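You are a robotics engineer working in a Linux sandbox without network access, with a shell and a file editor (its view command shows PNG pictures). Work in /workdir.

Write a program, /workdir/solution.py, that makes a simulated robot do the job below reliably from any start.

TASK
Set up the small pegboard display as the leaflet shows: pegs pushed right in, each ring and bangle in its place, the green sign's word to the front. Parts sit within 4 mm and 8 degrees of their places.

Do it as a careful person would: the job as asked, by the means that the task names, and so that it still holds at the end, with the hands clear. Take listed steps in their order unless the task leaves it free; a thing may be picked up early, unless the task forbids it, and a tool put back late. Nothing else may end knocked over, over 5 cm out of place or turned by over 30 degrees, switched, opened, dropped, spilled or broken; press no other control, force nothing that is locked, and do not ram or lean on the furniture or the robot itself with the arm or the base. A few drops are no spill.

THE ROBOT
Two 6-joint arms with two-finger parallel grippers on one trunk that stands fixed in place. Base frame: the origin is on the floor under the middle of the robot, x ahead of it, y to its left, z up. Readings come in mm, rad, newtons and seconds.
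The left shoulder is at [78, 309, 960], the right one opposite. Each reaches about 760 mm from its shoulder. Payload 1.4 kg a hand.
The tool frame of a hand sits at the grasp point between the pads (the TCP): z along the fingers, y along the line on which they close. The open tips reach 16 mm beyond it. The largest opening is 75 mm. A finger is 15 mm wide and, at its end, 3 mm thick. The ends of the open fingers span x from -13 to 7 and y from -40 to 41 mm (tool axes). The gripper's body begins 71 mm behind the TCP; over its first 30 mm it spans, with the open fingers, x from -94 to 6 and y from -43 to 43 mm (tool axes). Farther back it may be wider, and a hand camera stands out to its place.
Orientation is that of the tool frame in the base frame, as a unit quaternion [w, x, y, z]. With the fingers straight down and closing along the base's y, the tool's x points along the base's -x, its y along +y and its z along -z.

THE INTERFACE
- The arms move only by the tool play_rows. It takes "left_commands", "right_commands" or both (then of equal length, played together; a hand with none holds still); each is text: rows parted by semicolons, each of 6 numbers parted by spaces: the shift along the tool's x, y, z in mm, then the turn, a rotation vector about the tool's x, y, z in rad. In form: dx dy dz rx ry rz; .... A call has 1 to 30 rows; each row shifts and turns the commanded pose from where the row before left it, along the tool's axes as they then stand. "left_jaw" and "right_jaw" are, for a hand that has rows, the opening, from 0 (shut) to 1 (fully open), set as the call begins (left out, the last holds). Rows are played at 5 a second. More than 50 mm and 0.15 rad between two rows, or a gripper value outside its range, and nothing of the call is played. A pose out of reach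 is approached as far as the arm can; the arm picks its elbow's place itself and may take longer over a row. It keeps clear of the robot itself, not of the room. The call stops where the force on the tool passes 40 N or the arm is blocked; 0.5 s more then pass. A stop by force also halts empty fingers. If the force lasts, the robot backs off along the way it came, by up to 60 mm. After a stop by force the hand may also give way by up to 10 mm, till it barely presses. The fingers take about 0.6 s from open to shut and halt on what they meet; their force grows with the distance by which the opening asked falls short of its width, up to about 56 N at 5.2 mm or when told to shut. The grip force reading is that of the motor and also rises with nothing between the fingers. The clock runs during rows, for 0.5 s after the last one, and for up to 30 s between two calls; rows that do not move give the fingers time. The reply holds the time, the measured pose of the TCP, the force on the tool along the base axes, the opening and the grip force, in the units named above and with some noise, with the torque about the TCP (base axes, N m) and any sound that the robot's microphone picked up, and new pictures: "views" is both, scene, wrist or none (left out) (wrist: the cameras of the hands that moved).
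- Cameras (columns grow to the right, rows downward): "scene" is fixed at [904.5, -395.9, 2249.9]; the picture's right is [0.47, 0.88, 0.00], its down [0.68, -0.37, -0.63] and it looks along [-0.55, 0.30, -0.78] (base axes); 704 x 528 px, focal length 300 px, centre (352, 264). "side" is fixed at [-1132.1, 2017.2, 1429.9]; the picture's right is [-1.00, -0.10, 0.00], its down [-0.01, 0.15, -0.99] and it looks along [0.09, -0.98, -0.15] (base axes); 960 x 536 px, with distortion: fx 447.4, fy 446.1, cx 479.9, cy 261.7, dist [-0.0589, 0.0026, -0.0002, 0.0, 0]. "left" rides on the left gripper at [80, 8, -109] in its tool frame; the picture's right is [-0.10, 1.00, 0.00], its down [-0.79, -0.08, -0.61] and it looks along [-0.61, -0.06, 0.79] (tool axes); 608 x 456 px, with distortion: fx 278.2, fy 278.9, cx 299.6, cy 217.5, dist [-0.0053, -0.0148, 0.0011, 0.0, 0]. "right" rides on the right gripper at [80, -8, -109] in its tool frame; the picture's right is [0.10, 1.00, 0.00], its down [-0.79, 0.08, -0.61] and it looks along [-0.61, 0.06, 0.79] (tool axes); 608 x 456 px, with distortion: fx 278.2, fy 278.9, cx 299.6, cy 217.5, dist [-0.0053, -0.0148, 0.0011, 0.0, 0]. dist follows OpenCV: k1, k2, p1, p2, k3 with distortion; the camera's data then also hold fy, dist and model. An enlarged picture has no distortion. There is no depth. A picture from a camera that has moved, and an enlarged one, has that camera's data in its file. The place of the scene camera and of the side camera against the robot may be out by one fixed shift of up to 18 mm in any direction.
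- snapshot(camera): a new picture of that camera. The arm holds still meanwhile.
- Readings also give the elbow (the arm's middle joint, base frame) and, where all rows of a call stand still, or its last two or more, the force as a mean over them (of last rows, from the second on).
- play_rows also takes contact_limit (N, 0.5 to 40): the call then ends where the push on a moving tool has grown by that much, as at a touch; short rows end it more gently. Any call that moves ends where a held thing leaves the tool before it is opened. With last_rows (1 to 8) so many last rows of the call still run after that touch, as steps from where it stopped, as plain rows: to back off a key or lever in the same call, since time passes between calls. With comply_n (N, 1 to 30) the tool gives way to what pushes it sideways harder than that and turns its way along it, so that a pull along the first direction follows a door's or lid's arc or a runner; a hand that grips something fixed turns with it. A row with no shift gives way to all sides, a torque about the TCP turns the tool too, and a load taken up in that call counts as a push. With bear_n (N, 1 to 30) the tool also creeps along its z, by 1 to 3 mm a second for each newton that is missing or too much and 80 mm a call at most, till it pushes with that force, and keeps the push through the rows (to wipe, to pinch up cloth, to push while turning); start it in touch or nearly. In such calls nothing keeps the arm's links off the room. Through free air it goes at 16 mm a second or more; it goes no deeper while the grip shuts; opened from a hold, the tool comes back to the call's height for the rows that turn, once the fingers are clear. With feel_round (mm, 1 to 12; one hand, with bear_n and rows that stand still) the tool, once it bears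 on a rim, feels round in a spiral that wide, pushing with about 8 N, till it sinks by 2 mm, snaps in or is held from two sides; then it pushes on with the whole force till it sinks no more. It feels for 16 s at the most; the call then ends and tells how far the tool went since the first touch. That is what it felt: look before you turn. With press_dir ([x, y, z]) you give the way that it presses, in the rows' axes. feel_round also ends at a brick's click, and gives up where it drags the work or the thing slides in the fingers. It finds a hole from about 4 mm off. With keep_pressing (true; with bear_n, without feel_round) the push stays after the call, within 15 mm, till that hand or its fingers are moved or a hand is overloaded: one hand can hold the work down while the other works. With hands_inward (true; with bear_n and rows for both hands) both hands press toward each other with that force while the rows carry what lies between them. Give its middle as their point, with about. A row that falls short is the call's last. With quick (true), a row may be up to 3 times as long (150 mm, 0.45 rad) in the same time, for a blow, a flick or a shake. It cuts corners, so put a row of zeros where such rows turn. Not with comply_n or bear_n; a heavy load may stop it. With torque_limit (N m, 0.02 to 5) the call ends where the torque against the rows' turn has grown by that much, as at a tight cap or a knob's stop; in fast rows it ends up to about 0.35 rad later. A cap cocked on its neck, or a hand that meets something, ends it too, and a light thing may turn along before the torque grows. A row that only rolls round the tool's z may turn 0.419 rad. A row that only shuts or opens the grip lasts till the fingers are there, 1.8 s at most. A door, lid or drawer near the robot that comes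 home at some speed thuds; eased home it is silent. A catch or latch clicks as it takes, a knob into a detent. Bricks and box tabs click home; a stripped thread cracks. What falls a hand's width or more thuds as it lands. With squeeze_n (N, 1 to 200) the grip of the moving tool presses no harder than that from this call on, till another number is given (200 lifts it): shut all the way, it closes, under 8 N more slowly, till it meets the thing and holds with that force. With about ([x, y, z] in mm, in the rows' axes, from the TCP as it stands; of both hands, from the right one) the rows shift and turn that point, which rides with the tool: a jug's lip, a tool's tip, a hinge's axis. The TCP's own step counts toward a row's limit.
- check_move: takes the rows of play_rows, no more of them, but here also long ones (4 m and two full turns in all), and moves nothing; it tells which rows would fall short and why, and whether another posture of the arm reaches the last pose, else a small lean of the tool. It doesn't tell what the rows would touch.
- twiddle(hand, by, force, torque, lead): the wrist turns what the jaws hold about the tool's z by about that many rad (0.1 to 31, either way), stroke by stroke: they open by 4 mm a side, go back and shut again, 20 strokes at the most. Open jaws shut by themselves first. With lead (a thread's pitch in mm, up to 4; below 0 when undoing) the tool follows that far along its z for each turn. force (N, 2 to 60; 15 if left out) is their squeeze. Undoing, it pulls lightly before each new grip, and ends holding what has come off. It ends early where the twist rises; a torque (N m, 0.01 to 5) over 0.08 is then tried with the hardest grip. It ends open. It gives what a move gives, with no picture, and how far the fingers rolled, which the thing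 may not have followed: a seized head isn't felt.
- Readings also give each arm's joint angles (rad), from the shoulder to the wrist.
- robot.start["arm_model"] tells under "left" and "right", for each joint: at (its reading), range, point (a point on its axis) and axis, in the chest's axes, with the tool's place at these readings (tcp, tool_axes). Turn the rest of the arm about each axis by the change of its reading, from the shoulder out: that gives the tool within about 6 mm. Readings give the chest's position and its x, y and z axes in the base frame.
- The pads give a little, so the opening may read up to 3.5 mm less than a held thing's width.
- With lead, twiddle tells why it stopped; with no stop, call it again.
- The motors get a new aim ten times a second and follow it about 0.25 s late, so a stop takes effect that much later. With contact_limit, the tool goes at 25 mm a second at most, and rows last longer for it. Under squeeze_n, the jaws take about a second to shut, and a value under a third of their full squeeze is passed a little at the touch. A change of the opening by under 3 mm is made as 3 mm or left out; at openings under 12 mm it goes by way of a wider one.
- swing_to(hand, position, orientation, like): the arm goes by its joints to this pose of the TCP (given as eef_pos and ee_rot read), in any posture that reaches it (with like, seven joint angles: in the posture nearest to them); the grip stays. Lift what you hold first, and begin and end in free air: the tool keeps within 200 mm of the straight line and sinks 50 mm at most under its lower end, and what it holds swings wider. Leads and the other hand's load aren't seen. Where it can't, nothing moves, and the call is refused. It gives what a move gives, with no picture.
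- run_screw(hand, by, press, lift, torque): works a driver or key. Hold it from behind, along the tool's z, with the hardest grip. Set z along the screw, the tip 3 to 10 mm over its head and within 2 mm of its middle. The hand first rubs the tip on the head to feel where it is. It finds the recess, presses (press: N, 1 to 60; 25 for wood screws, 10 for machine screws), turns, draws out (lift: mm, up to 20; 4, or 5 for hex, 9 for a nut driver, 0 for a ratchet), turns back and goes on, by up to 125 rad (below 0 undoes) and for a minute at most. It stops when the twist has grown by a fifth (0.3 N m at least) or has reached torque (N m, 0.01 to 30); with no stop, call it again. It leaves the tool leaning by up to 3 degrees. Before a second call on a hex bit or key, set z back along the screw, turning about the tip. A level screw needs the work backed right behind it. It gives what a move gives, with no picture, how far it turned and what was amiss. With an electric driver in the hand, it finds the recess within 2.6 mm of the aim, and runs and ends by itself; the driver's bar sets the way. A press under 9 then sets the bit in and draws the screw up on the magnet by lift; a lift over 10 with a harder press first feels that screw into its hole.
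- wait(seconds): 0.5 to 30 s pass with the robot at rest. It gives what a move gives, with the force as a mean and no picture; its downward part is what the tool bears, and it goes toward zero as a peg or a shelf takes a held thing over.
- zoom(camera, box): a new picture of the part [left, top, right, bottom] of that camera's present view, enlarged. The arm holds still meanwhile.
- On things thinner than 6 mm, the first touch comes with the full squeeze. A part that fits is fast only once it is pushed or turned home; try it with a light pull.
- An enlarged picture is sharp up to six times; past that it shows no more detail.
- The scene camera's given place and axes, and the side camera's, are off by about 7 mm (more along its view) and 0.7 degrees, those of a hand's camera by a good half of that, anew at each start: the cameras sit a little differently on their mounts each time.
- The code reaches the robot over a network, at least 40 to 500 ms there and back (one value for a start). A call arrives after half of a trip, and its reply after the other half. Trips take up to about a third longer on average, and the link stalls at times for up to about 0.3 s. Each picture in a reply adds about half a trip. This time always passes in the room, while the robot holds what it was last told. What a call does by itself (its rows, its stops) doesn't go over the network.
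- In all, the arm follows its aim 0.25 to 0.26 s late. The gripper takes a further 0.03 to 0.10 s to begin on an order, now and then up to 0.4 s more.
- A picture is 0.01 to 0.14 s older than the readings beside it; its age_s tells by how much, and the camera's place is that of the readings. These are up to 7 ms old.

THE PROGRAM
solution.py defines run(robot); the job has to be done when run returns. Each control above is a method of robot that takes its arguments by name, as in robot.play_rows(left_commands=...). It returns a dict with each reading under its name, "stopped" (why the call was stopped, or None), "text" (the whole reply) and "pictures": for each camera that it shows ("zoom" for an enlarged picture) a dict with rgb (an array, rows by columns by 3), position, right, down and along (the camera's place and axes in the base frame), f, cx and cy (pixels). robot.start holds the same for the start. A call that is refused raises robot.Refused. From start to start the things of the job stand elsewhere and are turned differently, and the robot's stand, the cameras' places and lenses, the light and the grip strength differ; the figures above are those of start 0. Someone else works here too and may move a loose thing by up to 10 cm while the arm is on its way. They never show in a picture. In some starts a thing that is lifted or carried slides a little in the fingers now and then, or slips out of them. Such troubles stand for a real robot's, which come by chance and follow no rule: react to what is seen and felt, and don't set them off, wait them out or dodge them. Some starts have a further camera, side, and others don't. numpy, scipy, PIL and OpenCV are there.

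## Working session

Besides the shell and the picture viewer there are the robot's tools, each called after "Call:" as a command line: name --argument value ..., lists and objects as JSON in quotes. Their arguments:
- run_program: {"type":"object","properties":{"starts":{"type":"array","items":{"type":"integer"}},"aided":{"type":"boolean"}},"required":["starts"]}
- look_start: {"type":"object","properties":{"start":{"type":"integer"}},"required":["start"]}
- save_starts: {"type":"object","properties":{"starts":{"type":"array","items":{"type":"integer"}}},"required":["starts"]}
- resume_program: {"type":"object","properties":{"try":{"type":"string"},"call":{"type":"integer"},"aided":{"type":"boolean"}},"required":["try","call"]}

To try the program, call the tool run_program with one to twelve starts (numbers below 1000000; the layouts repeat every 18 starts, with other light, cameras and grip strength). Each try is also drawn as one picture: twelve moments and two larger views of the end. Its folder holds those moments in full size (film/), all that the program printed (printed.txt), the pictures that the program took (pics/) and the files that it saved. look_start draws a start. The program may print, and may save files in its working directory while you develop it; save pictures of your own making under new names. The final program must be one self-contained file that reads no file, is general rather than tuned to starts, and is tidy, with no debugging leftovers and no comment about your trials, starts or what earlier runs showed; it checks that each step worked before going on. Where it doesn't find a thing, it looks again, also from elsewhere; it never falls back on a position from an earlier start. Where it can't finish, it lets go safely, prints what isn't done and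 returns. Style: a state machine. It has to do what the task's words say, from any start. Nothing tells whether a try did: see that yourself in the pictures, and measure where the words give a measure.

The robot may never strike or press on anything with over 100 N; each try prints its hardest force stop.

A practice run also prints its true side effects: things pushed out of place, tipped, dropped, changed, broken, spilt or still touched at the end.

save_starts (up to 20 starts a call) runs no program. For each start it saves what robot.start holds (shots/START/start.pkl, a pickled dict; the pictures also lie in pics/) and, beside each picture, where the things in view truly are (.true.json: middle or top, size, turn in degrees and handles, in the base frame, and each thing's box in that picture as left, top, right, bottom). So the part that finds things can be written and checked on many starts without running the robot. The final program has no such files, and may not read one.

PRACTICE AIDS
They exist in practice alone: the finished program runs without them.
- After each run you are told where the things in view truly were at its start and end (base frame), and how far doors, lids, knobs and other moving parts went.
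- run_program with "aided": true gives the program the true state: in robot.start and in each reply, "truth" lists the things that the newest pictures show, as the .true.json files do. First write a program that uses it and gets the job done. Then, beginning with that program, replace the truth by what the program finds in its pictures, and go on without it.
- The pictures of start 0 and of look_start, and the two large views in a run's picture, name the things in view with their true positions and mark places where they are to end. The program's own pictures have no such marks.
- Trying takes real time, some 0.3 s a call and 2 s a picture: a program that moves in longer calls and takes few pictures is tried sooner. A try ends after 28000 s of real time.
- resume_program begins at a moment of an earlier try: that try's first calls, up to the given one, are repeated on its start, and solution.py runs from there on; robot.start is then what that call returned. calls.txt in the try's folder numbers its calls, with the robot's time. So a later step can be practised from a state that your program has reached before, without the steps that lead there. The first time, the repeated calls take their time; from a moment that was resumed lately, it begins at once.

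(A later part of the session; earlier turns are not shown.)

```bash
cd /workdir; cat dev/see.py dev/find.py
```

```text
from cal import *
#BEGIN


# ---------------------------------------------------------------- shapes of the parts

def circle(centre, u, v, radius, n):
    """Points and tangents of a circle in the plane of the unit vectors u and v."""
    a = (np.arange(n) + 0.5)[:, None] * 2 * np.pi / n
    return centre + radius * (np.cos(a) * u + np.sin(a) * v), np.cos(a) * v - np.sin(a) * u


class Block:
    """A box about its middle, less some boxes (middle, half size) and bores (middle, axis, radius, half length)."""

    def __init__(self, size, cuts=(), bores=(), spacing=4.0):
        self.half, self.bores = np.array(size) / 2, bores
        self.cuts = [(np.array(c, float), np.array(h, float)) for c, h in cuts]
        points, tangents = [], []
        for middle, half in [(np.zeros(3), self.half)] + self.cuts:
            low, high = np.maximum(middle - half, -self.half), np.minimum(middle + half, self.half)
            for k, (along, u, v) in enumerate(np.roll(np.eye(3), -k, 0) for k in range(3)):
                n = max(3, int((high - low)[k] / spacing))
                line = (low[k] + (high - low)[k] * (np.arange(n) + 0.5) / n)[:, None] * along
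                for corner in (a * u + b * v for a in (low, high) for b in (low, high)):
                    around = sum(self.inside(line + corner + 0.2 * (a * u + b * v)) * 1 for a in (-1, 1) for b in (-1, 1))
                    points.append((line + corner)[around % 2 == 1])
                    tangents.append(np.tile(along, (len(points[-1]), 1)))
        for middle, axis, radius, length in bores:
            along, u, v = np.roll(np.eye(3), -axis, 0)
            for end in (-1, 1):
                if abs(middle[axis] + end * length) >= self.half[axis]:
                    centre = np.array(middle) * (1 - along) + end * along * self.half
                    for found, part in zip((points, tangents), circle(centre, u, v, radius, 12 + int(radius))):
                        found.append(part)
        self.points, self.tangents = np.vstack(points), np.vstack(tangents)

    def inside(self, p):
        solid = np.all(np.abs(p) < self.half, -1)
        for middle, half in self.cuts:
            solid &= np.any(np.abs(p - middle) > half, -1)
        candidates = p[solid]
        kept = np.ones(len(candidates), bool)
        for middle, axis, radius, length in self.bores:
            d = (candidates - middle) ** 2
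            kept &= (d[:, axis] > length ** 2) | (d.sum(1) - d[:, axis] > radius ** 2)
        solid[solid] = kept
        return solid

    def edges(self, eye):
        return self.points, self.tangents, np.ones(len(self.points), bool)


class Turned:
    """A body turned about z, from its outline of (radius, z) with z rising; it may have a bore."""

    def __init__(self, outline, bore=0.0, creases=()):
        self.r, self.z = np.array(outline, float).T
        self.bore, self.half = bore, np.array([self.r.max(), self.r.max(), self.z.max()])
        rims = list(outline) + ([(bore, self.z[0]), (bore, self.z[-1])] if bore else [])
        circles = [circle([0, 0, z], np.eye(3)[0], np.eye(3)[1], r, 28 + int(r)) for r, z in rims]
        self.points, self.tangents = (np.vstack(part) for part in zip(*circles))
        self.sharp = np.concatenate([[k in creases or k >= len(outline)] * len(c[0]) for k, c in enumerate(circles)])

    def inside(self, p):
        r = np.hypot(p[..., 0], p[..., 1])
        return (r < np.interp(p[..., 2], self.z, self.r, 0, 0)) & (r > self.bore)

    def edges(self, eye):
        z = np.arange(self.z[0] + 0.4, self.z[-1], 1.5)
        r = np.interp(z, self.z, self.r)
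        slope = (np.interp(z + 0.05, self.z, self.r) - r) / 0.05
        c = (r - slope * (z - eye[2])) / max(np.hypot(eye[0], eye[1]), 1e-6)
        z, r, slope, c = (np.tile(v[np.abs(c) < 1], 2) for v in (z, r, slope, c))
        a = np.arctan2(eye[1], eye[0]) + np.arccos(c) * np.repeat([-1, 1], len(c) // 2)
        points = np.c_[r * np.cos(a), r * np.sin(a), z]
        tangents = unit(np.c_[slope * np.cos(a), slope * np.sin(a), np.ones(len(a))])
        return np.vstack([self.points, points]), np.vstack([self.tangents, tangents]), np.r_[self.sharp, z > 1e9]


HOLES = {(row, column): np.array([0.0, 90.0 - 45 * column, 82.5 - 45 * row]) for row in range(4) for column in range(5)}
FOOT = Block((125, 300, 34), [((8.25, 0, 17), (9.4, 130.7, 28))], spacing=5.0)
BOARD = Block((18, 260, 235), bores=[(h, 0, 5.0, 10) for h in HOLES.values()], spacing=8.0)
SHELF = Block((50, 140, 17), [((0, y, -8.5), (30, 7.7, 7)) for y in (-45, 45)],
              [((0, y, 8.5), 2, 15.8, 3) for y in (-36, 36)], 3.0)
SIGN = Block((31.5, 140, 44), [((0, 0, -22), (9.5, 80, 12))], spacing=3.0)
PEG = Turned([(6.5, -39), (9, -36), (9, -33.2), (7, -31.5), (7, 21.2), (4.9, 21.5), (4.9, 37.2), (3.6, 39)])
CONE = Turned([(13, -24), (14, -22.5), (14, -20), (4.2, 21.5), (2.8, 23.5), (1, 24)])
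RING = Turned([(10.6, -4.5), (11.4, -2.2), (11.4, 2.2), (10.6, 4.5)], 9.0, (3, 0))
BANGLE = Turned([(34, -8), (36.3, -4.5), (37, 0), (36.3, 4.5), (34, 8)], 31.0)


# ---------------------------------------------------------------- fitting a shape to pictures

def tint(rgb):
    """Brightness, redness and blueness, as logarithms."""
    r, g, b = np.moveaxis(np.log(np.asarray(rgb, np.float32) + 8), -1, 0)
    return np.stack([(r + g + b) / 3, r - g, b - g], -1)


# Hue and its tolerance in degrees, least and greatest saturation, against the grey of the mat.
COLOURS = {"foot": (-58, 14, 0.36, 0.8), "board": (-60, 22, 0.09, 0.27), "peg": (-51, 9, 0.36, 0.85),
           "pine": (-63, 12, 0.25, 0.7), "shelf": (-39, 12, 0.2, 0.55), "cone": (146, 18, 0.22, 2.0),
           "gold": (-62, 14, 0.15, 0.8), "orange": (-61, 12, 0.55, 3.0), "pink": (22, 16, 0.25, 3.0),
           "purple": (58, 16, 0.3, 3.0), "teal": (-175, 16, 0.3, 3.0), "green": (-148, 18, 0.15, 2.0)}


def likeness(tints, colour):
    hue, tolerance, least, most = COLOURS[colour]
    off = wrap(np.arctan2(tints[..., 2], tints[..., 1]) - np.radians(hue)) / np.radians(tolerance)
    saturation = np.maximum(np.hypot(tints[..., 1], tints[..., 2]), 1e-3)
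    return 1 / (1 + off ** 4) / (1 + (least / saturation) ** 8) / (1 + (saturation / most) ** 8)


def balance(views):
    """Takes each camera's grey from the mat."""
    grid = ground(220, 700, -350, 250, 6, TABLE)
    for arm in {v.arm for v in views}:
        tints = np.vstack([tint(v.sample(v.rgb, grid))[v.sample(v.open, grid) > 250] for v in views if v.arm is arm])
        bins, counts = np.unique((tints[:, 1:] / 0.04).round(), axis=0, return_counts=True)
        arm.grey = np.median(tints[np.abs(tints[:, 1:] - 0.04 * bins[counts.argmax()]).max(1) < 0.06], 0)


def hidden(eye, points, boxes):
    return np.any([box.hides(eye, points) for box in boxes] + [np.zeros(len(points), bool)], 0)


def outline(shape, T, view, boxes):
    """Visible edge points of a shape: places, pixels, normals in the picture, and whether they bound the shape."""
    eye = apply(inv(T), view.eye)
    points, tangents, sharp = shape.edges(eye)
    world = apply(T, points)
    pixels = view.project(world)
    keep = np.all((pixels > 3) & (pixels < view.size - 4), 1) & ~hidden(view.eye, world, boxes)
    keep[keep] = view.open[tuple(pixels[keep].astype(int).T[::-1])] > 0
    back = unit(eye - points)
    keep &= np.linalg.norm(np.cross(back, tangents), axis=1) > 0.25
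    points, tangents, sharp, back = points[keep], tangents[keep], sharp[keep], back[keep]
    across = unit(np.cross(back, tangents))
    steps = np.geomspace(0.4, 2 * shape.half.max(), 16)[:, None, None]
    front = np.array([shape.inside(points + s * 0.2 * across + steps * back).any(0) for s in (-1, 1)])
    behind = np.array([shape.inside(points + s * 0.2 * across - np.r_[0 * steps[:1], steps] * back).any(0) for s in (-1, 1)])
    body = front | behind
    bound = body[0] != body[1]
    keep = bound | (sharp & ~front.all(0) & body[0])
    across *= np.where(body[1] & bound, -1, 1)[:, None]
    points, across, tangents = points[keep], across[keep], tangents[keep]
    pixels = view.project(apply(T, points))
    along = unit(view.project(apply(T, points + 0.1 * tangents)) - pixels)
    normals = along[:, ::-1] * [1, -1]
    normals *= np.sign((normals * (view.project(apply(T, points + 0.1 * across)) - pixels)).sum(1))[:, None]
    return points, pixels, normals, bound[keep]


def edge_candidates(view, colour, pixels, normals, bound, reach):
    """Offsets (px) and strengths of the colour edges on each normal within the reach."""
    step = max(0.7, reach / 28)
    s = np.arange(-int(reach / step) - 4, int(reach / step) + 5) * step
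    image = view.blurred(step * 0.7)
    lines = 0
    for side in (-1.2 * step, 0, 1.2 * step):
        at = ((pixels + side * normals[:, ::-1] * [1, -1])[:, None] + s[:, None] * normals[:, None]).astype(np.float32)
        lines = lines + cv2.remap(image, at[..., 0], at[..., 1], cv2.INTER_LINEAR, borderMode=cv2.BORDER_REPLICATE) / 3
    change = np.linalg.norm(lines[:, 2:] - lines[:, :-2], axis=-1)
    like = likeness(tint(lines) - view.arm.grey, colour) if colour else np.ones(lines.shape[:2])
    peak, before, after = change[:, 3:-3], change[:, 2:-4], change[:, 4:-2]
    offsets = s[4:-4] + step * 0.5 * (before - after) / np.minimum(before + after - 2 * peak, -1e-6) * (peak >= before) * (peak > after)
    inner, outer = np.maximum(like[:, :-8], like[:, 2:-6]), like[:, 8:]
    belongs = np.where(bound[:, None], 0.3 * inner + 0.7 * np.clip(inner - outer, 0, 1), 0.6 * np.maximum(inner, outer))
    contrast = peak / (lines[:, 4:-4].mean(-1) + 40)
    strength = contrast ** 2 / (contrast ** 2 + 0.07 ** 2) * (belongs + 0.03) * (peak >= before) * (peak > after)
    return offsets, strength


class Fit:
    """A fitted pose, the share of the outline that the pictures bear out, and how much outline was in view."""

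    def __init__(self, T, support, seen, spread):
        self.pose, self.support, self.seen, self.spread = T, support, seen, spread


def fit(shape, colour, start, views, freedom, reach=6.0, boxes=(), frame=None):
    """Moves a shape from its starting pose until its edges lie on those of the pictures.

    freedom: standard deviations (mm, degrees) of the pose along and about the axes of the frame."""
    frame = start if frame is None else frame
    prior = np.diag(1 / np.r_[freedom[:3], np.radians(freedom[3:])] ** 2)
    axes, T, total = frame[:3, :3], start, np.zeros(6)
    for search in (reach, reach / 2, min(reach / 4, 1.5), 0.0):
        pivot = apply(T @ inv(start), frame[:3, 3])
        rows, candidates = [], []
        for view in views:
            points, pixels, normals, bound = outline(shape, T, view, boxes)
            if len(points) < 5:
                continue
            world = apply(T, points)
            slope = np.stack([((view.project(world + 0.1 * a) - pixels) * normals).sum(1) / 0.1 for a in np.eye(3)], 1)
            scale = np.median(np.linalg.norm(slope, axis=1))
            grain = max(0.8, 0.14 * scale)
            wide = max(search * scale, 4 * grain)
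            offsets, strength = edge_candidates(view, colour, pixels, normals, bound, wide)
            best = np.argsort(-strength, 1)[:, :5]
            rows.append(np.c_[slope @ axes, np.cross(world - pivot, slope) @ axes] / grain)
            candidates.append([np.take_along_axis(offsets, best, 1) / grain, np.take_along_axis(strength, best, 1),
                               np.full((len(points), 1), wide / grain)])
        if not rows:
            return Fit(start, 0.0, 0, np.array(freedom, float))
        J = np.vstack(rows)
        offsets, strength, wide = (np.vstack(part) for part in zip(*candidates))
        step = np.zeros(6)
        for narrow in np.geomspace(0.5, 0.18, 10):
            sigma = np.maximum(wide * narrow, 0.9)
            weight = strength * np.exp(-0.5 * ((offsets - (J @ step)[:, None]) / sigma) ** 2)
            share = weight / (weight.sum(1, keepdims=True) + 0.12)
            w = share.sum(1) / sigma[:, 0] ** 2 / 4
            aim = (share * offsets).sum(1) / (share.sum(1) + 1e-9)
            H = J.T @ (J * w[:, None]) + prior
            step = np.linalg.solve(H, J.T @ (w * aim) - prior @ total)
        total += step
        T = pose(rot(axes @ step[3:]), pivot + axes @ step[:3]) @ pose(p=-pivot) @ T
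    near = np.abs(offsets - (J @ step)[:, None]) < 2
    spread = np.sqrt(np.diag(np.linalg.inv(H))) * [1, 1, 1, 57.3, 57.3, 57.3]
    return Fit(T, float(np.mean((strength * near).max(1) > 0.2)), len(J), spread)
from see import *
#BEGIN


# ---------------------------------------------------------------- finding the parts

FLAT = np.eye(4)
# Shape, colour, period of the turn about the vertical in degrees, and the ways it may lie: (orientation, height).
KINDS = {"foot": (FOOT, "foot", 180, [(FLAT, 17.0)]),
         "board": (BOARD, "board", 180, [(FLAT, 125.0)]),
         "shelf": (SHELF, "shelf", 180, [(FLAT, 8.5)]),
         "sign": (SIGN, "green", 180, [(FLAT, 22.0)]),
         "peg": (PEG, "peg", 360, [(turn("y", 90), 19.0)]),
         "cone": (CONE, "cone", 0, [(FLAT, 24.0)]),
         "ring": (RING, "gold", 0, [(FLAT, 4.5)])}
KINDS.update({colour: (BANGLE, colour, 0, [(FLAT, 8.0)]) for colour in ("orange", "teal", "pink", "purple")})
BENCH = (160, 860, -480, 520)
CELL = 2.0


def votes(picture, grid, views, boxes=(), steep=2):
    """Mean, over the views that see them, of a picture's values at the points of a grid."""
    total, weights = 0.0, 0.0
    for view in views:
        weight = (view.sample(view.open, grid) > 250) * np.abs(unit(grid - view.eye)[..., 2]) ** steep
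        if len(boxes):
            weight[weight > 0] *= ~hidden(view.eye, grid[weight > 0], boxes)
        if weight.any():
            total, weights = total + weight * view.sample(picture(view), grid), weights + weight
    return (total / (weights + 0.012 * len(views)) + 0 * grid[..., 0]).astype(np.float32)


def coloured(colour):
    return lambda view: likeness(tint(view.blurred(0.5)) - view.arm.grey, colour).astype(np.float32)


def holed(view):
    """Dark spots on the board's colour."""
    image = view.blurred(1.0)
    closed = cv2.morphologyEx(image, cv2.MORPH_CLOSE, np.ones((17, 17), np.uint8))
    around = cv2.erode(likeness(tint(closed) - view.arm.grey, "board"), np.ones((9, 9), np.uint8))
    return (np.clip((tint(closed) - tint(image))[..., 0] / 0.3, 0, 1) * around).astype(np.float32)


def stencil(shape, T):
    """Weights that score a shape's outline from above: positive on it, negative round it."""
    n = int((np.linalg.norm(shape.half) + 10) / CELL)
    grid = ground(-n * CELL, n * CELL + 1, -n * CELL, n * CELL + 1, CELL, 0)
    body = np.any([shape.inside(apply(inv(T), grid + z * UP)) for z in (-0.7 * shape.half.min(), 0, 3)], 0)
    away = cv2.distanceTransform(np.uint8(~body), cv2.DIST_L2, 3) * CELL
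    rim = (away > 2.5) & (away < 9)
    return (body / body.sum() - rim / rim.sum()).astype(np.float32)


def peaks(scores, poses, grid, count, half):
    """The best poses by a stack of score maps, one map for each orientation."""
    best, which, found = scores.max(0), scores.argmax(0), []
    for _ in range(count):
        at = np.unravel_index(best.argmax(), best.shape)
        found.append((float(best[at]), moved(poses[which[at]], grid[at] * [1, 1, 0])))
        best[Box(found[-1][1], half).distance(grid + found[-1][1][2, 3] * UP) < 12] = -1
    return found


def guesses(kind, views, area, count, boxes=()):
    """Rough poses of things of a kind within an area of the bench, with their scores."""
    shape, colour, period, ways = KINDS[kind]
    grid = ground(*area, CELL, 0)
    scores, poses = [], []
    for way, height in ways:
        turns = [shift(z=TABLE + height) @ turn("z", yaw) @ way for yaw in np.arange(-period / 2, period / 2 + 1e-6, 4)]
        if kind == "board":
            heights = {hole[2] for hole in HOLES.values()}
            maps = [votes(holed, grid + (TABLE + height + z) * UP, views, boxes, 0) for z in heights]
            vote = sum(cv2.GaussianBlur(cv2.dilate(m, np.ones((3, 3))), (0, 0), 2) for m in maps) / len(maps)
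            for T in turns:
                steps = [(T[:3, :3] @ HOLES[0, column])[:2] / CELL for column in range(5)]
                scores.append(sum(np.roll(vote, step.round().astype(int), (0, 1)) for step in steps) / 5)
        else:
            level = TABLE + height + {"foot": 12, "sign": 16, "cone": -18}.get(kind, 1)
            vote = votes(coloured(colour), grid + level * UP, views, boxes)
            scores += [cv2.filter2D(vote, -1, stencil(shape, pose(T[:3, :3])), borderType=cv2.BORDER_CONSTANT) for T in turns]
        poses += turns
    return peaks(np.array(scores), poses, grid, count, shape.half)


def refine(kind, T, views, boxes=(), reach=6.0, level=True):
    """Fits a thing that lies on the bench, from a rough pose."""
    shape, colour = KINDS[kind][:2]
    lift, lean = (1.0, 0.5) if level else (8.0, 2.0)
    freedom = [reach, reach, lift, lean, lean, 5.0]
    if kind == "board":
        return fit(shape, colour, T, views, [reach, reach, max(lift, 2), lean, 5.0, 5.0], reach, boxes)
    return fit(shape, colour, T, views, freedom, reach, boxes, pose(p=T[:3, 3]))


def find(kind, views, area=BENCH, count=1, boxes=(), level=True):
    """Fits of the things of a kind that the views show in an area, the most trustworthy first."""
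    shape, fits = KINDS[kind][0], []
    for score, T in guesses(kind, views, area, count + 1, boxes):
        if score < 0.2:
            break
        starts = [T]
        if kind in ("foot", "peg"):
            starts.append(moved(turn("z", 180) @ pose(T[:3, :3]), T[:3, 3]))
        if kind in ("sign", "shelf"):
            starts += [T @ shift(y=y) for y in (-10, 10)]
        if kind == "board":
            T = T @ shift(x=9 * np.sign(sum(T[:3, 0] @ (T[:3, 3] - v.eye) for v in views)))
            starts = [T @ shift(y=y) @ turn("y", lean) for y in (-45, 0, 45) for lean in (-3, 3)]
        best = max((refine(kind, S, views, boxes, 6.0 if level else 10.0, level) for S in starts), key=lambda f: f.support)
        best.score = score
        fits.append(best)
    fits.sort(key=lambda f: -f.support - f.score)
    return [f for n, f in enumerate(fits)
            if all(np.linalg.norm(f.pose[:3, 3] - g.pose[:3, 3]) > shape.half.min() + 8 for g in fits[:n])]


def reframe(M, views):
    """Moves the whole calibrated frame."""
    for arm in {v.arm for v in views}:
        arm.base = M @ arm.base
    for view in views:
        view.place()


def lettering(T, side, views, boxes):
    """Contrast of the print on one face of the sign; an unseen face gets a value between blank and printed."""
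    y, z = np.meshgrid(np.arange(-58.0, 59), np.arange(-9.0, 13))
    face = apply(T, np.stack([0 * y + side * SIGN.half[0], y, z], -1))
    total, weights = 0.027 * 0.005, 0.005
    for view in views:
        back = view.eye - face.mean((0, 1))
        detail = side * (back @ T[:3, 0]) / (back @ back) * view.f[0]
        seen = (view.sample(view.open, face) > 250) & ~hidden(view.eye, face.reshape(-1, 3), boxes).reshape(y.shape)
        if detail > 0.1 and seen.mean() > 0.6:
            light = tint(view.sample(view.rgb, face))[..., 0]
            marks = cv2.GaussianBlur(light - cv2.blur(light, (15, 1)), (0, 0), 1.3)
            total, weights = total + detail ** 2 * marks[seen].std(), weights + detail ** 2
    return total / weights


def matted(view):
    tints = tint(view.blurred(1.0)) - view.arm.grey
    return np.float32((np.hypot(tints[..., 1], tints[..., 2]) < 0.075) & (tints[..., 0] < 0.22))
```

```bash
cd /workdir; cat dev/cal.py; for f in dev/tmpsurvey.py dev/tmplook.py dev/tmpx.py dev/rec.py tmp/ow.py tmp/mk.py tmp/fp.py tmp/tr.py tmp/ld.py; do echo "#### $f"; cat $f; done; cat solution.py
```

```text
from core import *
#BEGIN


# ---------------------------------------------------------------- pictures

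class View:
    """A picture of a hand camera with the arm's state at that moment."""

    def __init__(self, arm, picture):
        self.arm, self.read, self.way, self.gap = arm, arm.read, arm.way, arm.gap
        self.effort = arm.effort(arm.read)
        self.rgb = np.ascontiguousarray(picture["rgb"][..., :3])
        self.size = np.array(self.rgb.shape[1::-1])
        self.f = np.array([picture["f"], picture.get("fy", picture["f"])])
        self.centre = np.array([picture["cx"], picture["cy"]])
        self.dist = np.array(picture.get("dist", np.zeros(5)), float)
        self.wobble, self.blurs = np.zeros(6), {}
        self.place()
        self.open = self.free()

    def blurred(self, sigma):
        sigma = max(round(sigma * 2) / 2, 0.5)
        if sigma not in self.blurs:
            self.blurs = {sigma: cv2.GaussianBlur(self.rgb.astype(np.float32), (0, 0), sigma)}
        return self.blurs[sigma]

    def place(self):
        self.q = self.read + self.arm.error(self.read, self.way, self.effort) + self.wobble
        self.tool = forward(self.arm.base, self.q)
        self.pose = self.tool @ self.arm.mount
        self.eye = self.pose[:3, 3]

    def project(self, points):
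        """Pixels of points in the base frame; points behind the camera land far outside."""
        local = (np.asarray(points) - self.eye) @ self.pose[:3, :3]
        x = local[..., :2] / np.maximum(local[..., 2:], 1e-3)
        r = np.minimum((x ** 2).sum(-1, keepdims=True), 2.5)
        k1, k2, p1, p2, _ = self.dist
        cross = 2 * x[..., :1] * x[..., 1:]
        x = x * (1 + k1 * r + k2 * r * r) + cross * [p1, p2] + (r + 2 * np.minimum(x * x, 2.5)) * [p2, p1]
        return x * self.f + self.centre

    def normalised(self, pixels):
        K = np.array([[self.f[0], 0, self.centre[0]], [0, self.f[1], self.centre[1]], [0, 0, 1]])
        return cv2.undistortPoints(np.reshape(pixels, (-1, 1, 2)).astype(float), K, self.dist)[:, 0]

    def rays(self, pixels):
        return unit(np.c_[self.normalised(pixels), np.ones(len(pixels))] @ self.pose[:3, :3].T)

    def on_plane(self, pixels, z):
        rays = self.rays(pixels)
        return self.eye + rays * ((z - self.eye[2]) / np.minimum(rays[:, 2], -1e-3))[:, None]

    def free(self, grow=3.0):
        """Mask of the pixels that the own gripper leaves free; grow is a margin in mm."""
        mask = np.full(self.rgb.shape[:2], 255, np.uint8)
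        half = self.gap / 2
        tip = [(6, 0, 16), (6, 3.5, 16), (-7, 0, 16), (-7, 3.5, 16)]
        neck = [(6, 0, -10), (6, 8, -10), (-21, 0, -10), (-21, 6, -10)]
        waist = [(6, 0, -34), (6, 14, -34), (-40, 0, -34), (-40, 10, -34)]
        root = [(6, 0, -52), (6, 22, -52), (-63, 0, -52), (-63, 18, -52), (6, 28, -71), (-94, 0, -60), (-94, 28, -71)]
        solids = [[(x, s * (half + y), z) for x, y, z in part] for s in (-1, 1)
                  for part in (tip + neck, neck + waist, waist + root)]
        solids.append([(x, y, z) for x in (6, -94) for y in (-half - 28, half + 28) for z in (-61, -78)])
        solids.append([(x, y, z) for x in (6, -94) for y in (-45, 45) for z in (-71, -105)])
        solids.append([(x, y, z) for x in (-12, -94) for y in (-34, 34) for z in (-91, -150)])
        corners = grow * np.array([(x, y, z) for x in (-1, 1) for y in (-1, 1) for z in (-1, 1)])
        for solid in solids:
            points = apply(self.tool, (np.array(solid)[:, None] + corners).reshape(-1, 3))
            hull = cv2.convexHull(np.clip(self.project(points), -2e4, 2e4).round().astype(np.int32))
            cv2.fillConvexPoly(mask, hull, 0)
        return mask

    def sample(self, image, points, border=0):
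        """Values of an image of this view at a grid of points in the base frame."""
        pixels = np.clip(self.project(points), -1e4, 1e4).astype(np.float32)
        return cv2.remap(image, pixels[..., 0], pixels[..., 1], cv2.INTER_LINEAR, borderValue=border)


def ground(x0, x1, y0, y1, step, z):
    x, y = np.meshgrid(np.arange(x0, x1, step), np.arange(y0, y1, step), indexing="ij")
    return np.stack([x, y, np.full(x.shape, float(z))], -1)


# ---------------------------------------------------------------- self-calibration

def features(view):
    """SIFT points of the picture as it looks from straight above: normalised pixels, descriptors, places."""
    grid = ground(100, 1100, -700, 700, 1.0, TABLE + 15)
    image = view.sample(cv2.cvtColor(view.rgb, cv2.COLOR_RGB2GRAY), grid)
    steep = (view.eye[2] - TABLE) / np.linalg.norm(grid - view.eye, axis=-1) > 0.42
    mask = cv2.erode((view.sample(view.free(9.0), grid) > 250) * steep * np.uint8(255), np.ones((9, 9), np.uint8))
    sift = cv2.SIFT_create(1500, contrastThreshold=0.015, enable_precise_upscale=True)
    keys, descriptors = sift.detectAndCompute(image, mask)
    if len(keys) < 2:
        return np.zeros((0, 2)), np.zeros((0, 128), np.float32), np.zeros((0, 3))
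    places = np.array([(100 + k.pt[1], -700 + k.pt[0], TABLE + 15) for k in keys])
    local = apply(inv(view.pose), places)
    return local[:, :2] / local[:, 2:], np.sqrt(descriptors / descriptors.sum(1, keepdims=True)), places


def directions(view, x):
    return unit(np.c_[x, np.ones(len(x))] @ view.pose[:3, :3].T)


def match(views, found, gate):
    """Pairs (view, point, view, point) that look alike and whose rays pass within the gate (rad)."""
    pairs = []
    for i, a in enumerate(views):
        for j, b in enumerate(views[:i]):
            if min(len(found[i][0]), len(found[j][0])) < 2:
                continue
            ra, rb = directions(a, found[i][0]), directions(b, found[j][0])
            plane = unit(np.cross(a.eye - b.eye, ra))
            likeness = np.where(np.abs(plane @ rb.T) < gate, found[i][1] @ found[j][1].T, 0)
            best, rows = likeness.argmax(1), np.arange(len(ra))
            first, mutual = likeness[rows, best], likeness.argmax(0)[best] == rows
            likeness[rows, best] = 0
            good = mutual & (first > 0.9) & (1 - first < 0.55 * (1 - likeness.max(1)))
            good &= np.linalg.norm(found[i][2] - found[j][2][best], axis=1) < 250
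            pairs += [(i, k, j, best[k]) for k in rows[good]]
    return pairs


def chains(pairs):
    """Joins pairs into tracks over several views."""
    track_of = {}
    for i, k, j, m in pairs:
        a, b = track_of.setdefault((i, k), {(i, k)}), track_of.setdefault((j, m), {(j, m)})
        if a is not b and not {v for v, _ in a} & {v for v, _ in b}:
            a |= b
            track_of.update({member: a for member in b})
    return [sorted(t) for t in {id(t): t for t in track_of.values()}.values() if len(t) > 1]


USUAL_PLAY = 0.002
USUAL_FLEX = np.array([0.8, 0.85, 0.4, 3.0, 3.5, 3.0]) / 1000
SPREAD = np.r_[[0.05] * 6, [0.0005] * 6, np.array([0.1, 0.2, 0.3, 0.7, 0.7, 0.7]) / 1000,
               [3.0, 3.0, 5.0], [0.006] * 3, [4.0] * 3, [0.006] * 2]
WOBBLE = 0.001


def adjust(views, found, tracks, scales, state):
    """Bundle adjustment of both arms' joint errors and camera mounts; returns the points and their misfit."""
    arms = list(state)
    point = np.array([n for n, track in enumerate(tracks) for _ in track])
    seen_by = np.array([i for track in tracks for i, _ in track])
    x = np.array([found[i][0][k] for track in tracks for i, k in track])
    size = len(SPREAD) * len(arms)
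    prior = 1 / np.r_[np.tile(SPREAD, len(arms)), np.full(6 * len(views), WOBBLE)] ** 2

    def total(values):
        out = np.zeros((len(tracks),) + values.shape[1:])
        np.add.at(out, point, values)
        return out

    weight = np.ones(len(x))
    for scale in scales:
        poses = np.array([v.pose for v in views])[seen_by]
        R, eye = poses[:, :3, :3], poses[:, :3, 3]
        ray = unit(np.einsum("nij,nj->ni", R, np.c_[x, np.ones(len(x))]))
        across = (np.eye(3) - ray[:, :, None] * ray[:, None, :]) * weight[:, None, None]
        pull = np.diag([0, 0, 1e-5])
        points = np.linalg.solve(total(across) + pull + 1e-9 * np.eye(3),
                                 total(across @ eye[..., None]) + pull @ [[0], [0], [TABLE]])[..., 0]
        arm = points[point] - eye
        local = np.einsum("nji,nj->ni", R, arm)
        depth = np.maximum(local[:, 2], 50)
        misfit = 278 * (x - local[:, :2] / depth[:, None])
        lens = np.concatenate([np.broadcast_to(np.eye(2), (len(x), 2, 2)), -(local[:, :2] / depth[:, None])[..., None]], 2)
        by_point = 278 / depth[:, None, None] * lens @ R.transpose(0, 2, 1)
        by_view = np.concatenate([-by_point, np.cross(by_point, arm[:, None])], 2)
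        sound = (local[:, 2] > 80) & (np.abs(points[point, 2] - TABLE - 120) < 150 + 3 * scale)
        weight = sound / (1 + (misfit ** 2).sum(1) / scale ** 2) ** 2 + 1e-6
        w = (weight * sound / max(0.5, 0.4 * scale) ** 2)[:, None, None]
        own = np.linalg.inv(total(w * by_point.transpose(0, 2, 1) @ by_point) + 1e-6 * np.eye(3))
        mixed = np.zeros((len(tracks), len(views), 6, 3))
        mixed[point, seen_by] = w * by_view.transpose(0, 2, 1) @ by_point
        mixed = mixed.reshape(len(tracks), -1, 3)
        reduced = mixed @ own
        H = -np.tensordot(reduced, mixed, ([0, 2], [0, 2]))
        g = -np.einsum("nij,nj->i", reduced, total((w * by_point * misfit[..., None]).sum(1)))
        A = np.zeros((6 * len(views), len(prior)))
        for i, view in enumerate(views):
            mine, rows = seen_by == i, slice(6 * i, 6 * i + 6)
            H[rows, rows] += np.einsum("nki,nkj->ij", w[mine] * by_view[mine], by_view[mine])
            g[rows] += np.einsum("nki,nk->i", w[mine] * by_view[mine], misfit[mine])
            J, first = jacobian(view.arm.base, view.q, view.eye), arms.index(view.arm) * len(SPREAD)
            tilt = np.vstack([np.cross(np.eye(3)[:2], view.eye - view.arm.base[:3, 3]).T, np.eye(3, 2)])
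            side, torque = view.arm.strain(view.read, view.way, view.effort)
            A[rows, first:first + len(SPREAD)] = np.c_[J, J * side, J * torque,
                                                       np.kron(np.eye(2), view.pose[:3, :3]), np.eye(6, 3), tilt]
            A[rows, size + 6 * i:size + 6 * i + 6] = J
        values = np.concatenate([state[a][0] for a in arms] + [v.wobble for v in views])
        values += np.linalg.solve(A.T @ H @ A + np.diag(prior), A.T @ g - prior * values)
        for a, new in zip(arms, np.split(values[:size], len(arms))):
            state[a][0] = new
            a.offset, a.play, a.flex = new[:6], USUAL_PLAY + new[6:12], USUAL_FLEX + new[12:18]
            a.mount = state[a][1] @ pose(rot(new[21:24]), new[18:21])
            a.base = a.stand @ pose(rot(np.r_[new[27:], 0]), new[24:27])
        for view, wobble in zip(views, values[size:].reshape(-1, 6)):
            view.wobble = wobble
            view.place()
    good = sound & (np.linalg.norm(misfit, axis=1) < 1.5)
    return points[total(good * 1.0) >= 3], np.bincount(seen_by[good], minlength=len(views))


def calibrate(views):
    """Finds the arms' true kinematics from the survey; returns the points seen and the support of each view."""
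    state = {v.arm: [np.zeros(len(SPREAD)), v.arm.mount] for v in views}
    found = [features(v) for v in views]
    pairs = match(views, found, 0.3)
    pairs = pairs[::len(pairs) // 4000 + 1]
    adjust(views, found, [[p[:2], p[2:]] for p in pairs], (60, 40, 25, 15, 10, 6, 4, 3, 2, 2), state)
    return adjust(views, found, chains(match(views, found, 0.012)), (4, 3, 2, 1.5, 1.2, 1, 1, 1), state)
#### dev/tmpsurvey.py
from core import *
SURVEY = {
    "right": [[-0.34, -0.23, 2.52, 0.54, 0.75, 1.67], [0.59, 0.58, 1.29, 0.74, 1.14, 1.46],
              [1.01, 0.34, 1.33, 1.12, 1.49, 0.37], [0.29, 0.54, 1.17, 1.2, 1.81, -0.19],
              [0.88, 0.69, 0.84, 1.11, 1.96, -1.36], [0.56, 0.32, 1.38, 1.26, 2.06, -1.69],
              [1.35, -0.16, 2.02, 1.26, 2.31, -1.6], [1.34, -0.8, 2.34, 0.92, 2.13, -1.59],
              [1.1, 0.21, 2.22, 0.79, 2.3, -1.15], [1.24, 0.33, 2.3, -0.3, 2.42, -1.72],
              [0.72, 0.09, 2.54, -0.3, 2.03, -1.58], [0.4, -0.3, 2.2, 0.6, 1.57, 0.0]],
    "left": [[0.39, -0.24, 2.05, 0.85, 2.32, -1.57], [0.22, 0.09, 1.68, 1.29, 2.26, -1.71],
             [-0.62, 0.72, 0.9, 0.99, 1.86, -1.77], [-0.85, 0.55, 1.0, 1.27, 1.69, 0.12],
             [-0.16, 0.28, 1.16, 1.33, 1.53, 0.3], [-1.4, 0.34, 1.31, 1.33, 1.03, 1.41],
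             [-0.87, 0.57, 1.12, 0.8, 1.27, 1.72], [-1.3, 0.21, 1.67, 1.27, 0.93, 1.53],
             [-1.12, 0.48, 2.11, -0.05, 0.72, 1.59], [-1.4, 0.1, 2.35, -0.2, 1.0, 1.3],
             [-1.32, -0.5, 2.25, 1.13, 0.77, 1.6], [-0.7, -0.5, 2.0, 0.9, 1.57, 0.0]]}
def zone(x0,x1,y0,y1,z1): return Box(shift((x0+x1)/2,(y0+y1)/2,(700+z1)/2),np.array([(x1-x0)/2,(y1-y0)/2,(z1-700)/2]))
UNSEEN=[zone(130,1200,-1000,1000,800),zone(200,830,150,500,990),zone(570,1200,-1000,1000,980)]
def park(a): return np.array([0.6*a.sign,-0.6,1.9,1.2,np.pi/2,0])
#### dev/tmplook.py
from cal import *
from tmpsurvey import *
import pickle
def setup(robot):
    A={n:Arm(robot,n) for n in('left','right')}; A['left'].other=A['right']; A['right'].other=A['left']
    V=[];S=[]
    a=A['left']; a.follow([a.q-[0,.3,0,0,0,0]])
    a.go(park(a),UNSEEN)
    for n in('right','left'):
        a=A[n]
        for q in SURVEY[n]:
            a.go(q,UNSEEN); a.rest(); a.take(robot.wait(seconds=0.5)); p=robot.snapshot(camera=n)['pictures'][n]
            V.append(View(a,p)); S.append(dict(arm=n,read=a.read,way=a.way,gap=a.gap,pic=p))
        a.go(park(a),UNSEEN)
    pickle.dump(dict(V=S,start=robot.start),open('survey.pkl','wb'))
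    P,N=calibrate(V)
    c={n:(a.offset,a.play,a.flex,a.mount,a.base) for n,a in A.items()}; c.update(w=[v.wobble for v in V],P=P,N=N)
    pickle.dump(c,open('cal.pkl','wb'))
    return A,V
def viewpoint(a,P,az,el,dist,boxes):
    rng=np.random.default_rng(0); best=None; Ts=[];cost=[]
    for k in range(1500):
        d=rng.normal(0,1,3)*[10,8,40]*rng.uniform(0,2.5); u,v=rng.uniform(-.6,.6),rng.uniform(-.6,-.3)
        ray=turn('z',az+d[0])[:3,:3]@turn('y',el+d[1])[:3,:3]@[1,0,0]
        R=Rotation.align_vectors([ray],[unit(np.array([u,v,1]))])[0].as_matrix(); R=rot(ray*rng.uniform(-np.pi,np.pi))@R
        Ts.append(pose(R,P-ray*max(150,dist+d[2]))@inv(a.mount)); cost.append(np.sum((d/[10,6,60])**2)+u*u)
    Q=a.solve(np.array(Ts)); ok=np.where(a.room(Q)>0.03)[0]; ok=ok[(a.clearance(Q[ok],boxes)>20)&(a.apart(Q[ok])>40)] if len(ok) else ok
    if len(ok)==0: return None
    return Q[ok[np.argmin(np.array(cost)[ok])]]
Z=[]
def zoom(a,P,half,tag=''):
    a.rest(); a.take(a.robot.wait(seconds=0.5))
    v=View(a,a.robot.start['pictures'][a.name]); u=v.project(P); s=min(227,max(38,half*278/apply(inv(v.pose),P)[2]))
    c=np.clip(u,[s*4/3,s],[608-s*4/3,456-s])
    p=a.robot.zoom(camera=a.name,box=[int(x) for x in np.r_[c-[s*4/3,s],c+[s*4/3,s]].clip(0)])['pictures']['zoom']
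    Z.append(dict(arm=a.name,read=a.read,way=a.way,gap=a.gap,pic=p,tag=tag)); pickle.dump(Z,open('zooms.pkl','wb'))
    cv2.imwrite('z%02d_%s.png'%(len(Z)-1,tag),p['rgb'][...,::-1])
    return View(a,p)
def tpose(t): return moved(turn('z',t['yaw']),t['centre'])
#### dev/tmpx.py
import sys; sys.path.insert(0,'/workdir/tmp')
from rec import *
from tmplook import *
from see import *
from draw import draw,sheet
def snap(a):
    a.rest(); a.take(a.robot.wait(seconds=0.5)); return View(a,a.robot.snapshot(camera=a.name)['pictures'][a.name])
def close(a,P,half):
    a.rest(); a.take(a.robot.wait(seconds=0.5))
    v=View(a,a.robot.start['pictures'][a.name]); u=v.project(P); s=min(227,max(38,half*278/apply(inv(v.pose),P)[2]))
    c=np.clip(u,[s*4/3,s],[608-s*4/3,456-s])
    return View(a,a.robot.zoom(camera=a.name,box=[int(x) for x in np.r_[c-[s*4/3,s],c+[s*4/3,s]].clip(0)])['pictures']['zoom'])
NO=[0]
def show(v,items,tag):
    cv2.imwrite('v%02d_%s.png'%(NO[0],tag),draw(v,items)); NO[0]+=1
def extra(r): return [x for x in r['text'].split('\n') if not x.startswith(('clock','left','right','chest','head'))]
def tru(robot,n,k=0): return [t for t in robot.truth if t['name']==n][k]
def desc(T): return '%s yaw %.2f up %s'%(T[:3,3],yaw_of(T),T[:3,2]*57.3)
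def centred(G,T,normal):
    "pose in the tool frame of a flat thing squeezed between the pads"
    H=inv(G)@T; n=H[:3,normal]*np.sign(H[1,normal]); R=rot(np.cross(n,[0,1,0])); H=pose(R)@H
    H[1,3]=0; return H
def about(p,T): return pose(p=p)@T@pose(p=-np.array(p,float))
SH={'display foot':(FOOT,turn('z',90)),'small pegboard':(BOARD,turn('z',90)),'ring shelf':(SHELF,turn('z',90)),'display peg':(PEG,turn('z',90)@turn('y',90)),'ring cone':(CONE,np.eye(4)),'wide band ring':(RING,np.eye(4)),'resin bangle':(BANGLE,np.eye(4))}
def true_pose(t): return moved(turn('z',t['yaw'])@SH[t['name']][1],t['centre'])
def align(robot,A,V):
    "practice only: puts the calibrated frame onto the true one"
    def shove(L):
        for a in A.values(): a.base=L@a.base
        for v in V: v.place()
    t=tru(robot,'display foot'); T=true_pose(t)
    f=max([fit(FOOT,None,moved(T,[x,y,0]),V,(10,10,5,1,1,3),14) for x in(-10,10) for y in(-10,10)],key=lambda f:f.support); shove(T@inv(f.pose))
    src=[];dst=[]
    for t in robot.truth:
        f=fit(SH[t['name']][0],None,true_pose(t),V,(5,5,5,2,2,2),5)
        if f.support>.6: src.append(f.pose[:3,3]); dst.append(np.array(t['centre'])+[0,0,.5*(t['name'] in('ring shelf','wide band ring','small pegboard'))])
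    src=np.array(src);dst=np.array(dst); R=Rotation.align_vectors(dst-dst.mean(0),src-src.mean(0))[0].as_matrix(); L=pose(R,dst.mean(0)-R@src.mean(0)); shove(L)
    print('aligned',len(src),np.std(apply(L,src)-dst,0))
#### dev/rec.py
"development only: logs calls and saves state"
import pickle, time, io, numpy as np
np.set_printoptions(precision=2,suppress=True,linewidth=200)
class Rec:
    def __init__(s,robot):
        s.robot=robot; s.start=robot.start; s.Refused=robot.Refused; s.log=[]; s.n=0; s.truth=robot.start.get('truth')
    def __getattr__(s,name):
        if name.startswith('__'): raise AttributeError(name)
        f=getattr(s.robot,name)
        def g(**kw):
            s.n+=1; r=f(**kw)
            if r.get('truth'): s.truth=r['truth']
            s.log.append(dict(n=s.n,name=name,kw=kw,r={k:v for k,v in r.items() if k!='pictures'}))
            return r
        return g
    def save(s): pickle.dump(s.log,open('log.pkl','wb'))
    def mark(s,tag,state):
        class P(pickle.Pickler):
            def persistent_id(self,o): return 'robot' if o is s else None
        with open('mark_%s.pkl'%tag,'wb') as f: P(f).dump((s.n,s.start,state))
        print('MARK',tag,s.n)
    def load(s,path):
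        class U(pickle.Unpickler):
            def persistent_load(self,o): return s
        s.n,s.start,state=U(open(path,'rb')).load(); return state
#### tmp/ow.py
"offline world"
from tr import *
from plan import *
def world(L):
    A,V,tt,P,M=aligned(L); balance(V)
    b=Bench([Thing(k,T) for k,T in pickle.load(open('/workdir/tmp/w%d.pkl'%L,'rb'))],V)
    for a in A.values(): a.postures=easy_postures(a); a.read=park(a); a.way=np.zeros(6)
    return b,[A['left'],A['right']],V
#### tmp/mk.py
"offline: survey -> detected world, pickled"
from tr import *
from find import *
for L in map(int,sys.argv[1:]):
    A,V,tt,P,M=aligned(L); balance(V); out=[]; bx=[]
    for k,n in(('foot',1),('board',1),('shelf',1),('sign',1),('peg',6),('cone',2),('ring',2),('orange',1),('teal',1),('pink',1),('purple',1)):
        for f in find(k,V,BENCH,n,bx)[:n]:
            T=f.pose
            if k=='sign' and lettering(T,1,V,bx)>lettering(T,-1,V,bx): T=T@turn('z',180)
            out.append((k,T))
            if k in('foot','board'): bx.append(Box(T,KINDS[k][0].half))
    pickle.dump(out,open('w%d.pkl'%L,'wb')); print(L,len(out),round(yaw_of(out[3][1])),flush=True)
#### tmp/fp.py
from ow import *
for L in map(int,sys.argv[1:]):
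    b,A,V=world(L); t=time.time(); s='L%d %s awk %.1f'%(L,spot_of(b.foot.pose).round(),awkwardness(b,A,b.foot.pose))
    try:
        c,bl=foot_plan(b,A); s+=' -> %s awk %.1f move %s'%([x.round().tolist() for x in c[1:]],awkwardness(b,A,standing(c[-1])),[x.kind for x in bl])
        for x in bl: x.put(shift(0,2000,0))
        way=np.vstack([c[0]]+[sweep(p,q)[1:] for p,q in zip(c,c[1:])])
        while len(way)>1:
            a,g,n=stroke(b,A,way)
            if a is None: s+=' STUCK %s'%way[0]; break
            s+=' %s g%d n%d'%(a.name[0],GRIPS['foot'].index(g),n); way=way[n-1:]
    except Trouble as e: s+=' '+str(e)
    print(s,'%.0fs'%(time.time()-t),flush=True)
#### tmp/tr.py
"offline: truth of a layout, merged from all sources; surveys aligned to the truth"
import sys,json,glob,os; sys.path.insert(0,'/workdir/dev')
from ld import *
from tmpx import *
SH['header sign']=(SIGN,turn('z',90))
def truth(L):
    out=[]
    src=[json.load(open(f))['things'] for f in sorted(glob.glob('/workdir/shots/%d/pics/*.true.json'%L))]
    D=pickle.load(open('/workdir/sv/%d/survey.pkl'%L,'rb'))
    src=[D['start'].get('truth') or []]+[v.get('truth') or [] for v in D['V']]+src
    for s in src:
        for t in s:
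            if t['name'] in SH and 'centre' in t and not any(o['name']==t['name'] and np.linalg.norm(np.array(o['centre'])-t['centre'])<15 for o in out): out.append(t)
    return out
def aligned(L):
    A,V,D,P,N=load('/workdir/sv/%d'%L); tt=truth(L); f='/workdir/tmp/al%d.pkl'%L
    b0=A['left'].base.copy()
    if not os.path.exists(f):
        class R: truth=[t for t in tt if t['name']!='header sign']
        align(R,A,V); M=A['left'].base@inv(b0); pickle.dump(M,open(f,'wb'))
    else:
        M=pickle.load(open(f,'rb'))
        for a in A.values(): a.base=M@a.base
        for v in V: v.place()
    return A,V,tt,apply(M,P),M
if __name__=='__main__':
    for L in map(int,sys.argv[1:]):
        t=time.time(); A,V,tt,P,M=aligned(L)
        print(L,len(tt),apply(M,[500,0,750])-[500,0,750],np.degrees(log(M[:3,:3])),[(t['centre'],t['yaw'],t['size']) for t in tt if t['name']=='header sign'],round(time.time()-t))
#### tmp/ld.py
import sys,pickle,time; sys.path.insert(0,'/workdir/dev')
from cal import *
np.set_printoptions(precision=2,suppress=True,linewidth=200)
def load(run,cached=True):
    import os
    D=pickle.load(open(run+'/survey.pkl','rb'))
    class R: start=D['start']
    A={n:Arm(R,n) for n in('left','right')}; A['left'].other=A['right']; A['right'].other=A['left']
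    V=[]
    for v in D['V']:
        a=A[v['arm']]; a.read,a.way,a.gap=v['read'],v['way'],v['gap']; V.append(View(a,v['pic']))
    if cached and os.path.exists(run+'/cal.pkl'):
        c=pickle.load(open(run+'/cal.pkl','rb'))
        for n,a in A.items(): a.offset,a.play,a.flex,a.mount,a.base=c[n]
        for v,w in zip(V,c['w']): v.wobble=w; v.place()
        return A,V,D,c['P'],c['N']
    P,N=calibrate(V)
    c={n:(a.offset,a.play,a.flex,a.mount,a.base) for n,a in A.items()}; c.update(w=[v.wobble for v in V],P=P,N=N)
    pickle.dump(c,open(run+'/cal.pkl','wb'))
    return A,V,D,P,N
if __name__=='__main__':
  for run in sys.argv[1:]:
    t=time.time(); A,V,D,P,N=load(run,False); print(run,round(time.time()-t),len(P),N)
    for n,a in A.items():
        m0=Arm(a.robot,n).mount; d=inv(m0)@a.mount
        print(' ',n,np.degrees(a.offset),'play',a.play*1000,'flex',a.flex*1000,'mount',a.mount[:3,3]-m0[:3,3],np.degrees(log(d[:3,:3])),'base',(inv(a.stand)@a.base)[:3,3],np.degrees(log(a.base[:3,:3])),'\n    wob',np.std([v.wobble for v in V if v.arm is a],0)*1000)
    h,e=np.histogram(P[:,2],np.arange(730,790,2)); print(' ',dict(zip(e.tolist(),h.tolist())))
import sys,re; sys.path.insert(0,'/workdir/dev')
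from tmpx import *
def run(robot):
    robot=Rec(robot)
    A={n:Arm(robot,n) for n in('left','right')}; A['left'].other=A['right']; A['right'].other=A['left']
    S=[]; T={}
    a=A['left']; a.follow([a.q-[0,.3,0,0,0,0]])
    a.go(park(a),UNSEEN)
    for n in('right','left'):
        a=A[n]
        for q in SURVEY[n]:
            a.go(q,UNSEEN); a.send(list(a.spaced([a.aim(a.read)],10.))+[a.aim(a.read)]*2,views='wrist'); p=a.reply['pictures'][n]
            S.append(dict(arm=n,read=a.read,way=a.way,gap=a.gap,pic=p,truth=robot.truth))
        if n=='right': a.go(park(a),UNSEEN)
    pickle.dump(dict(V=S,start=robot.start),open('survey.pkl','wb'))
```

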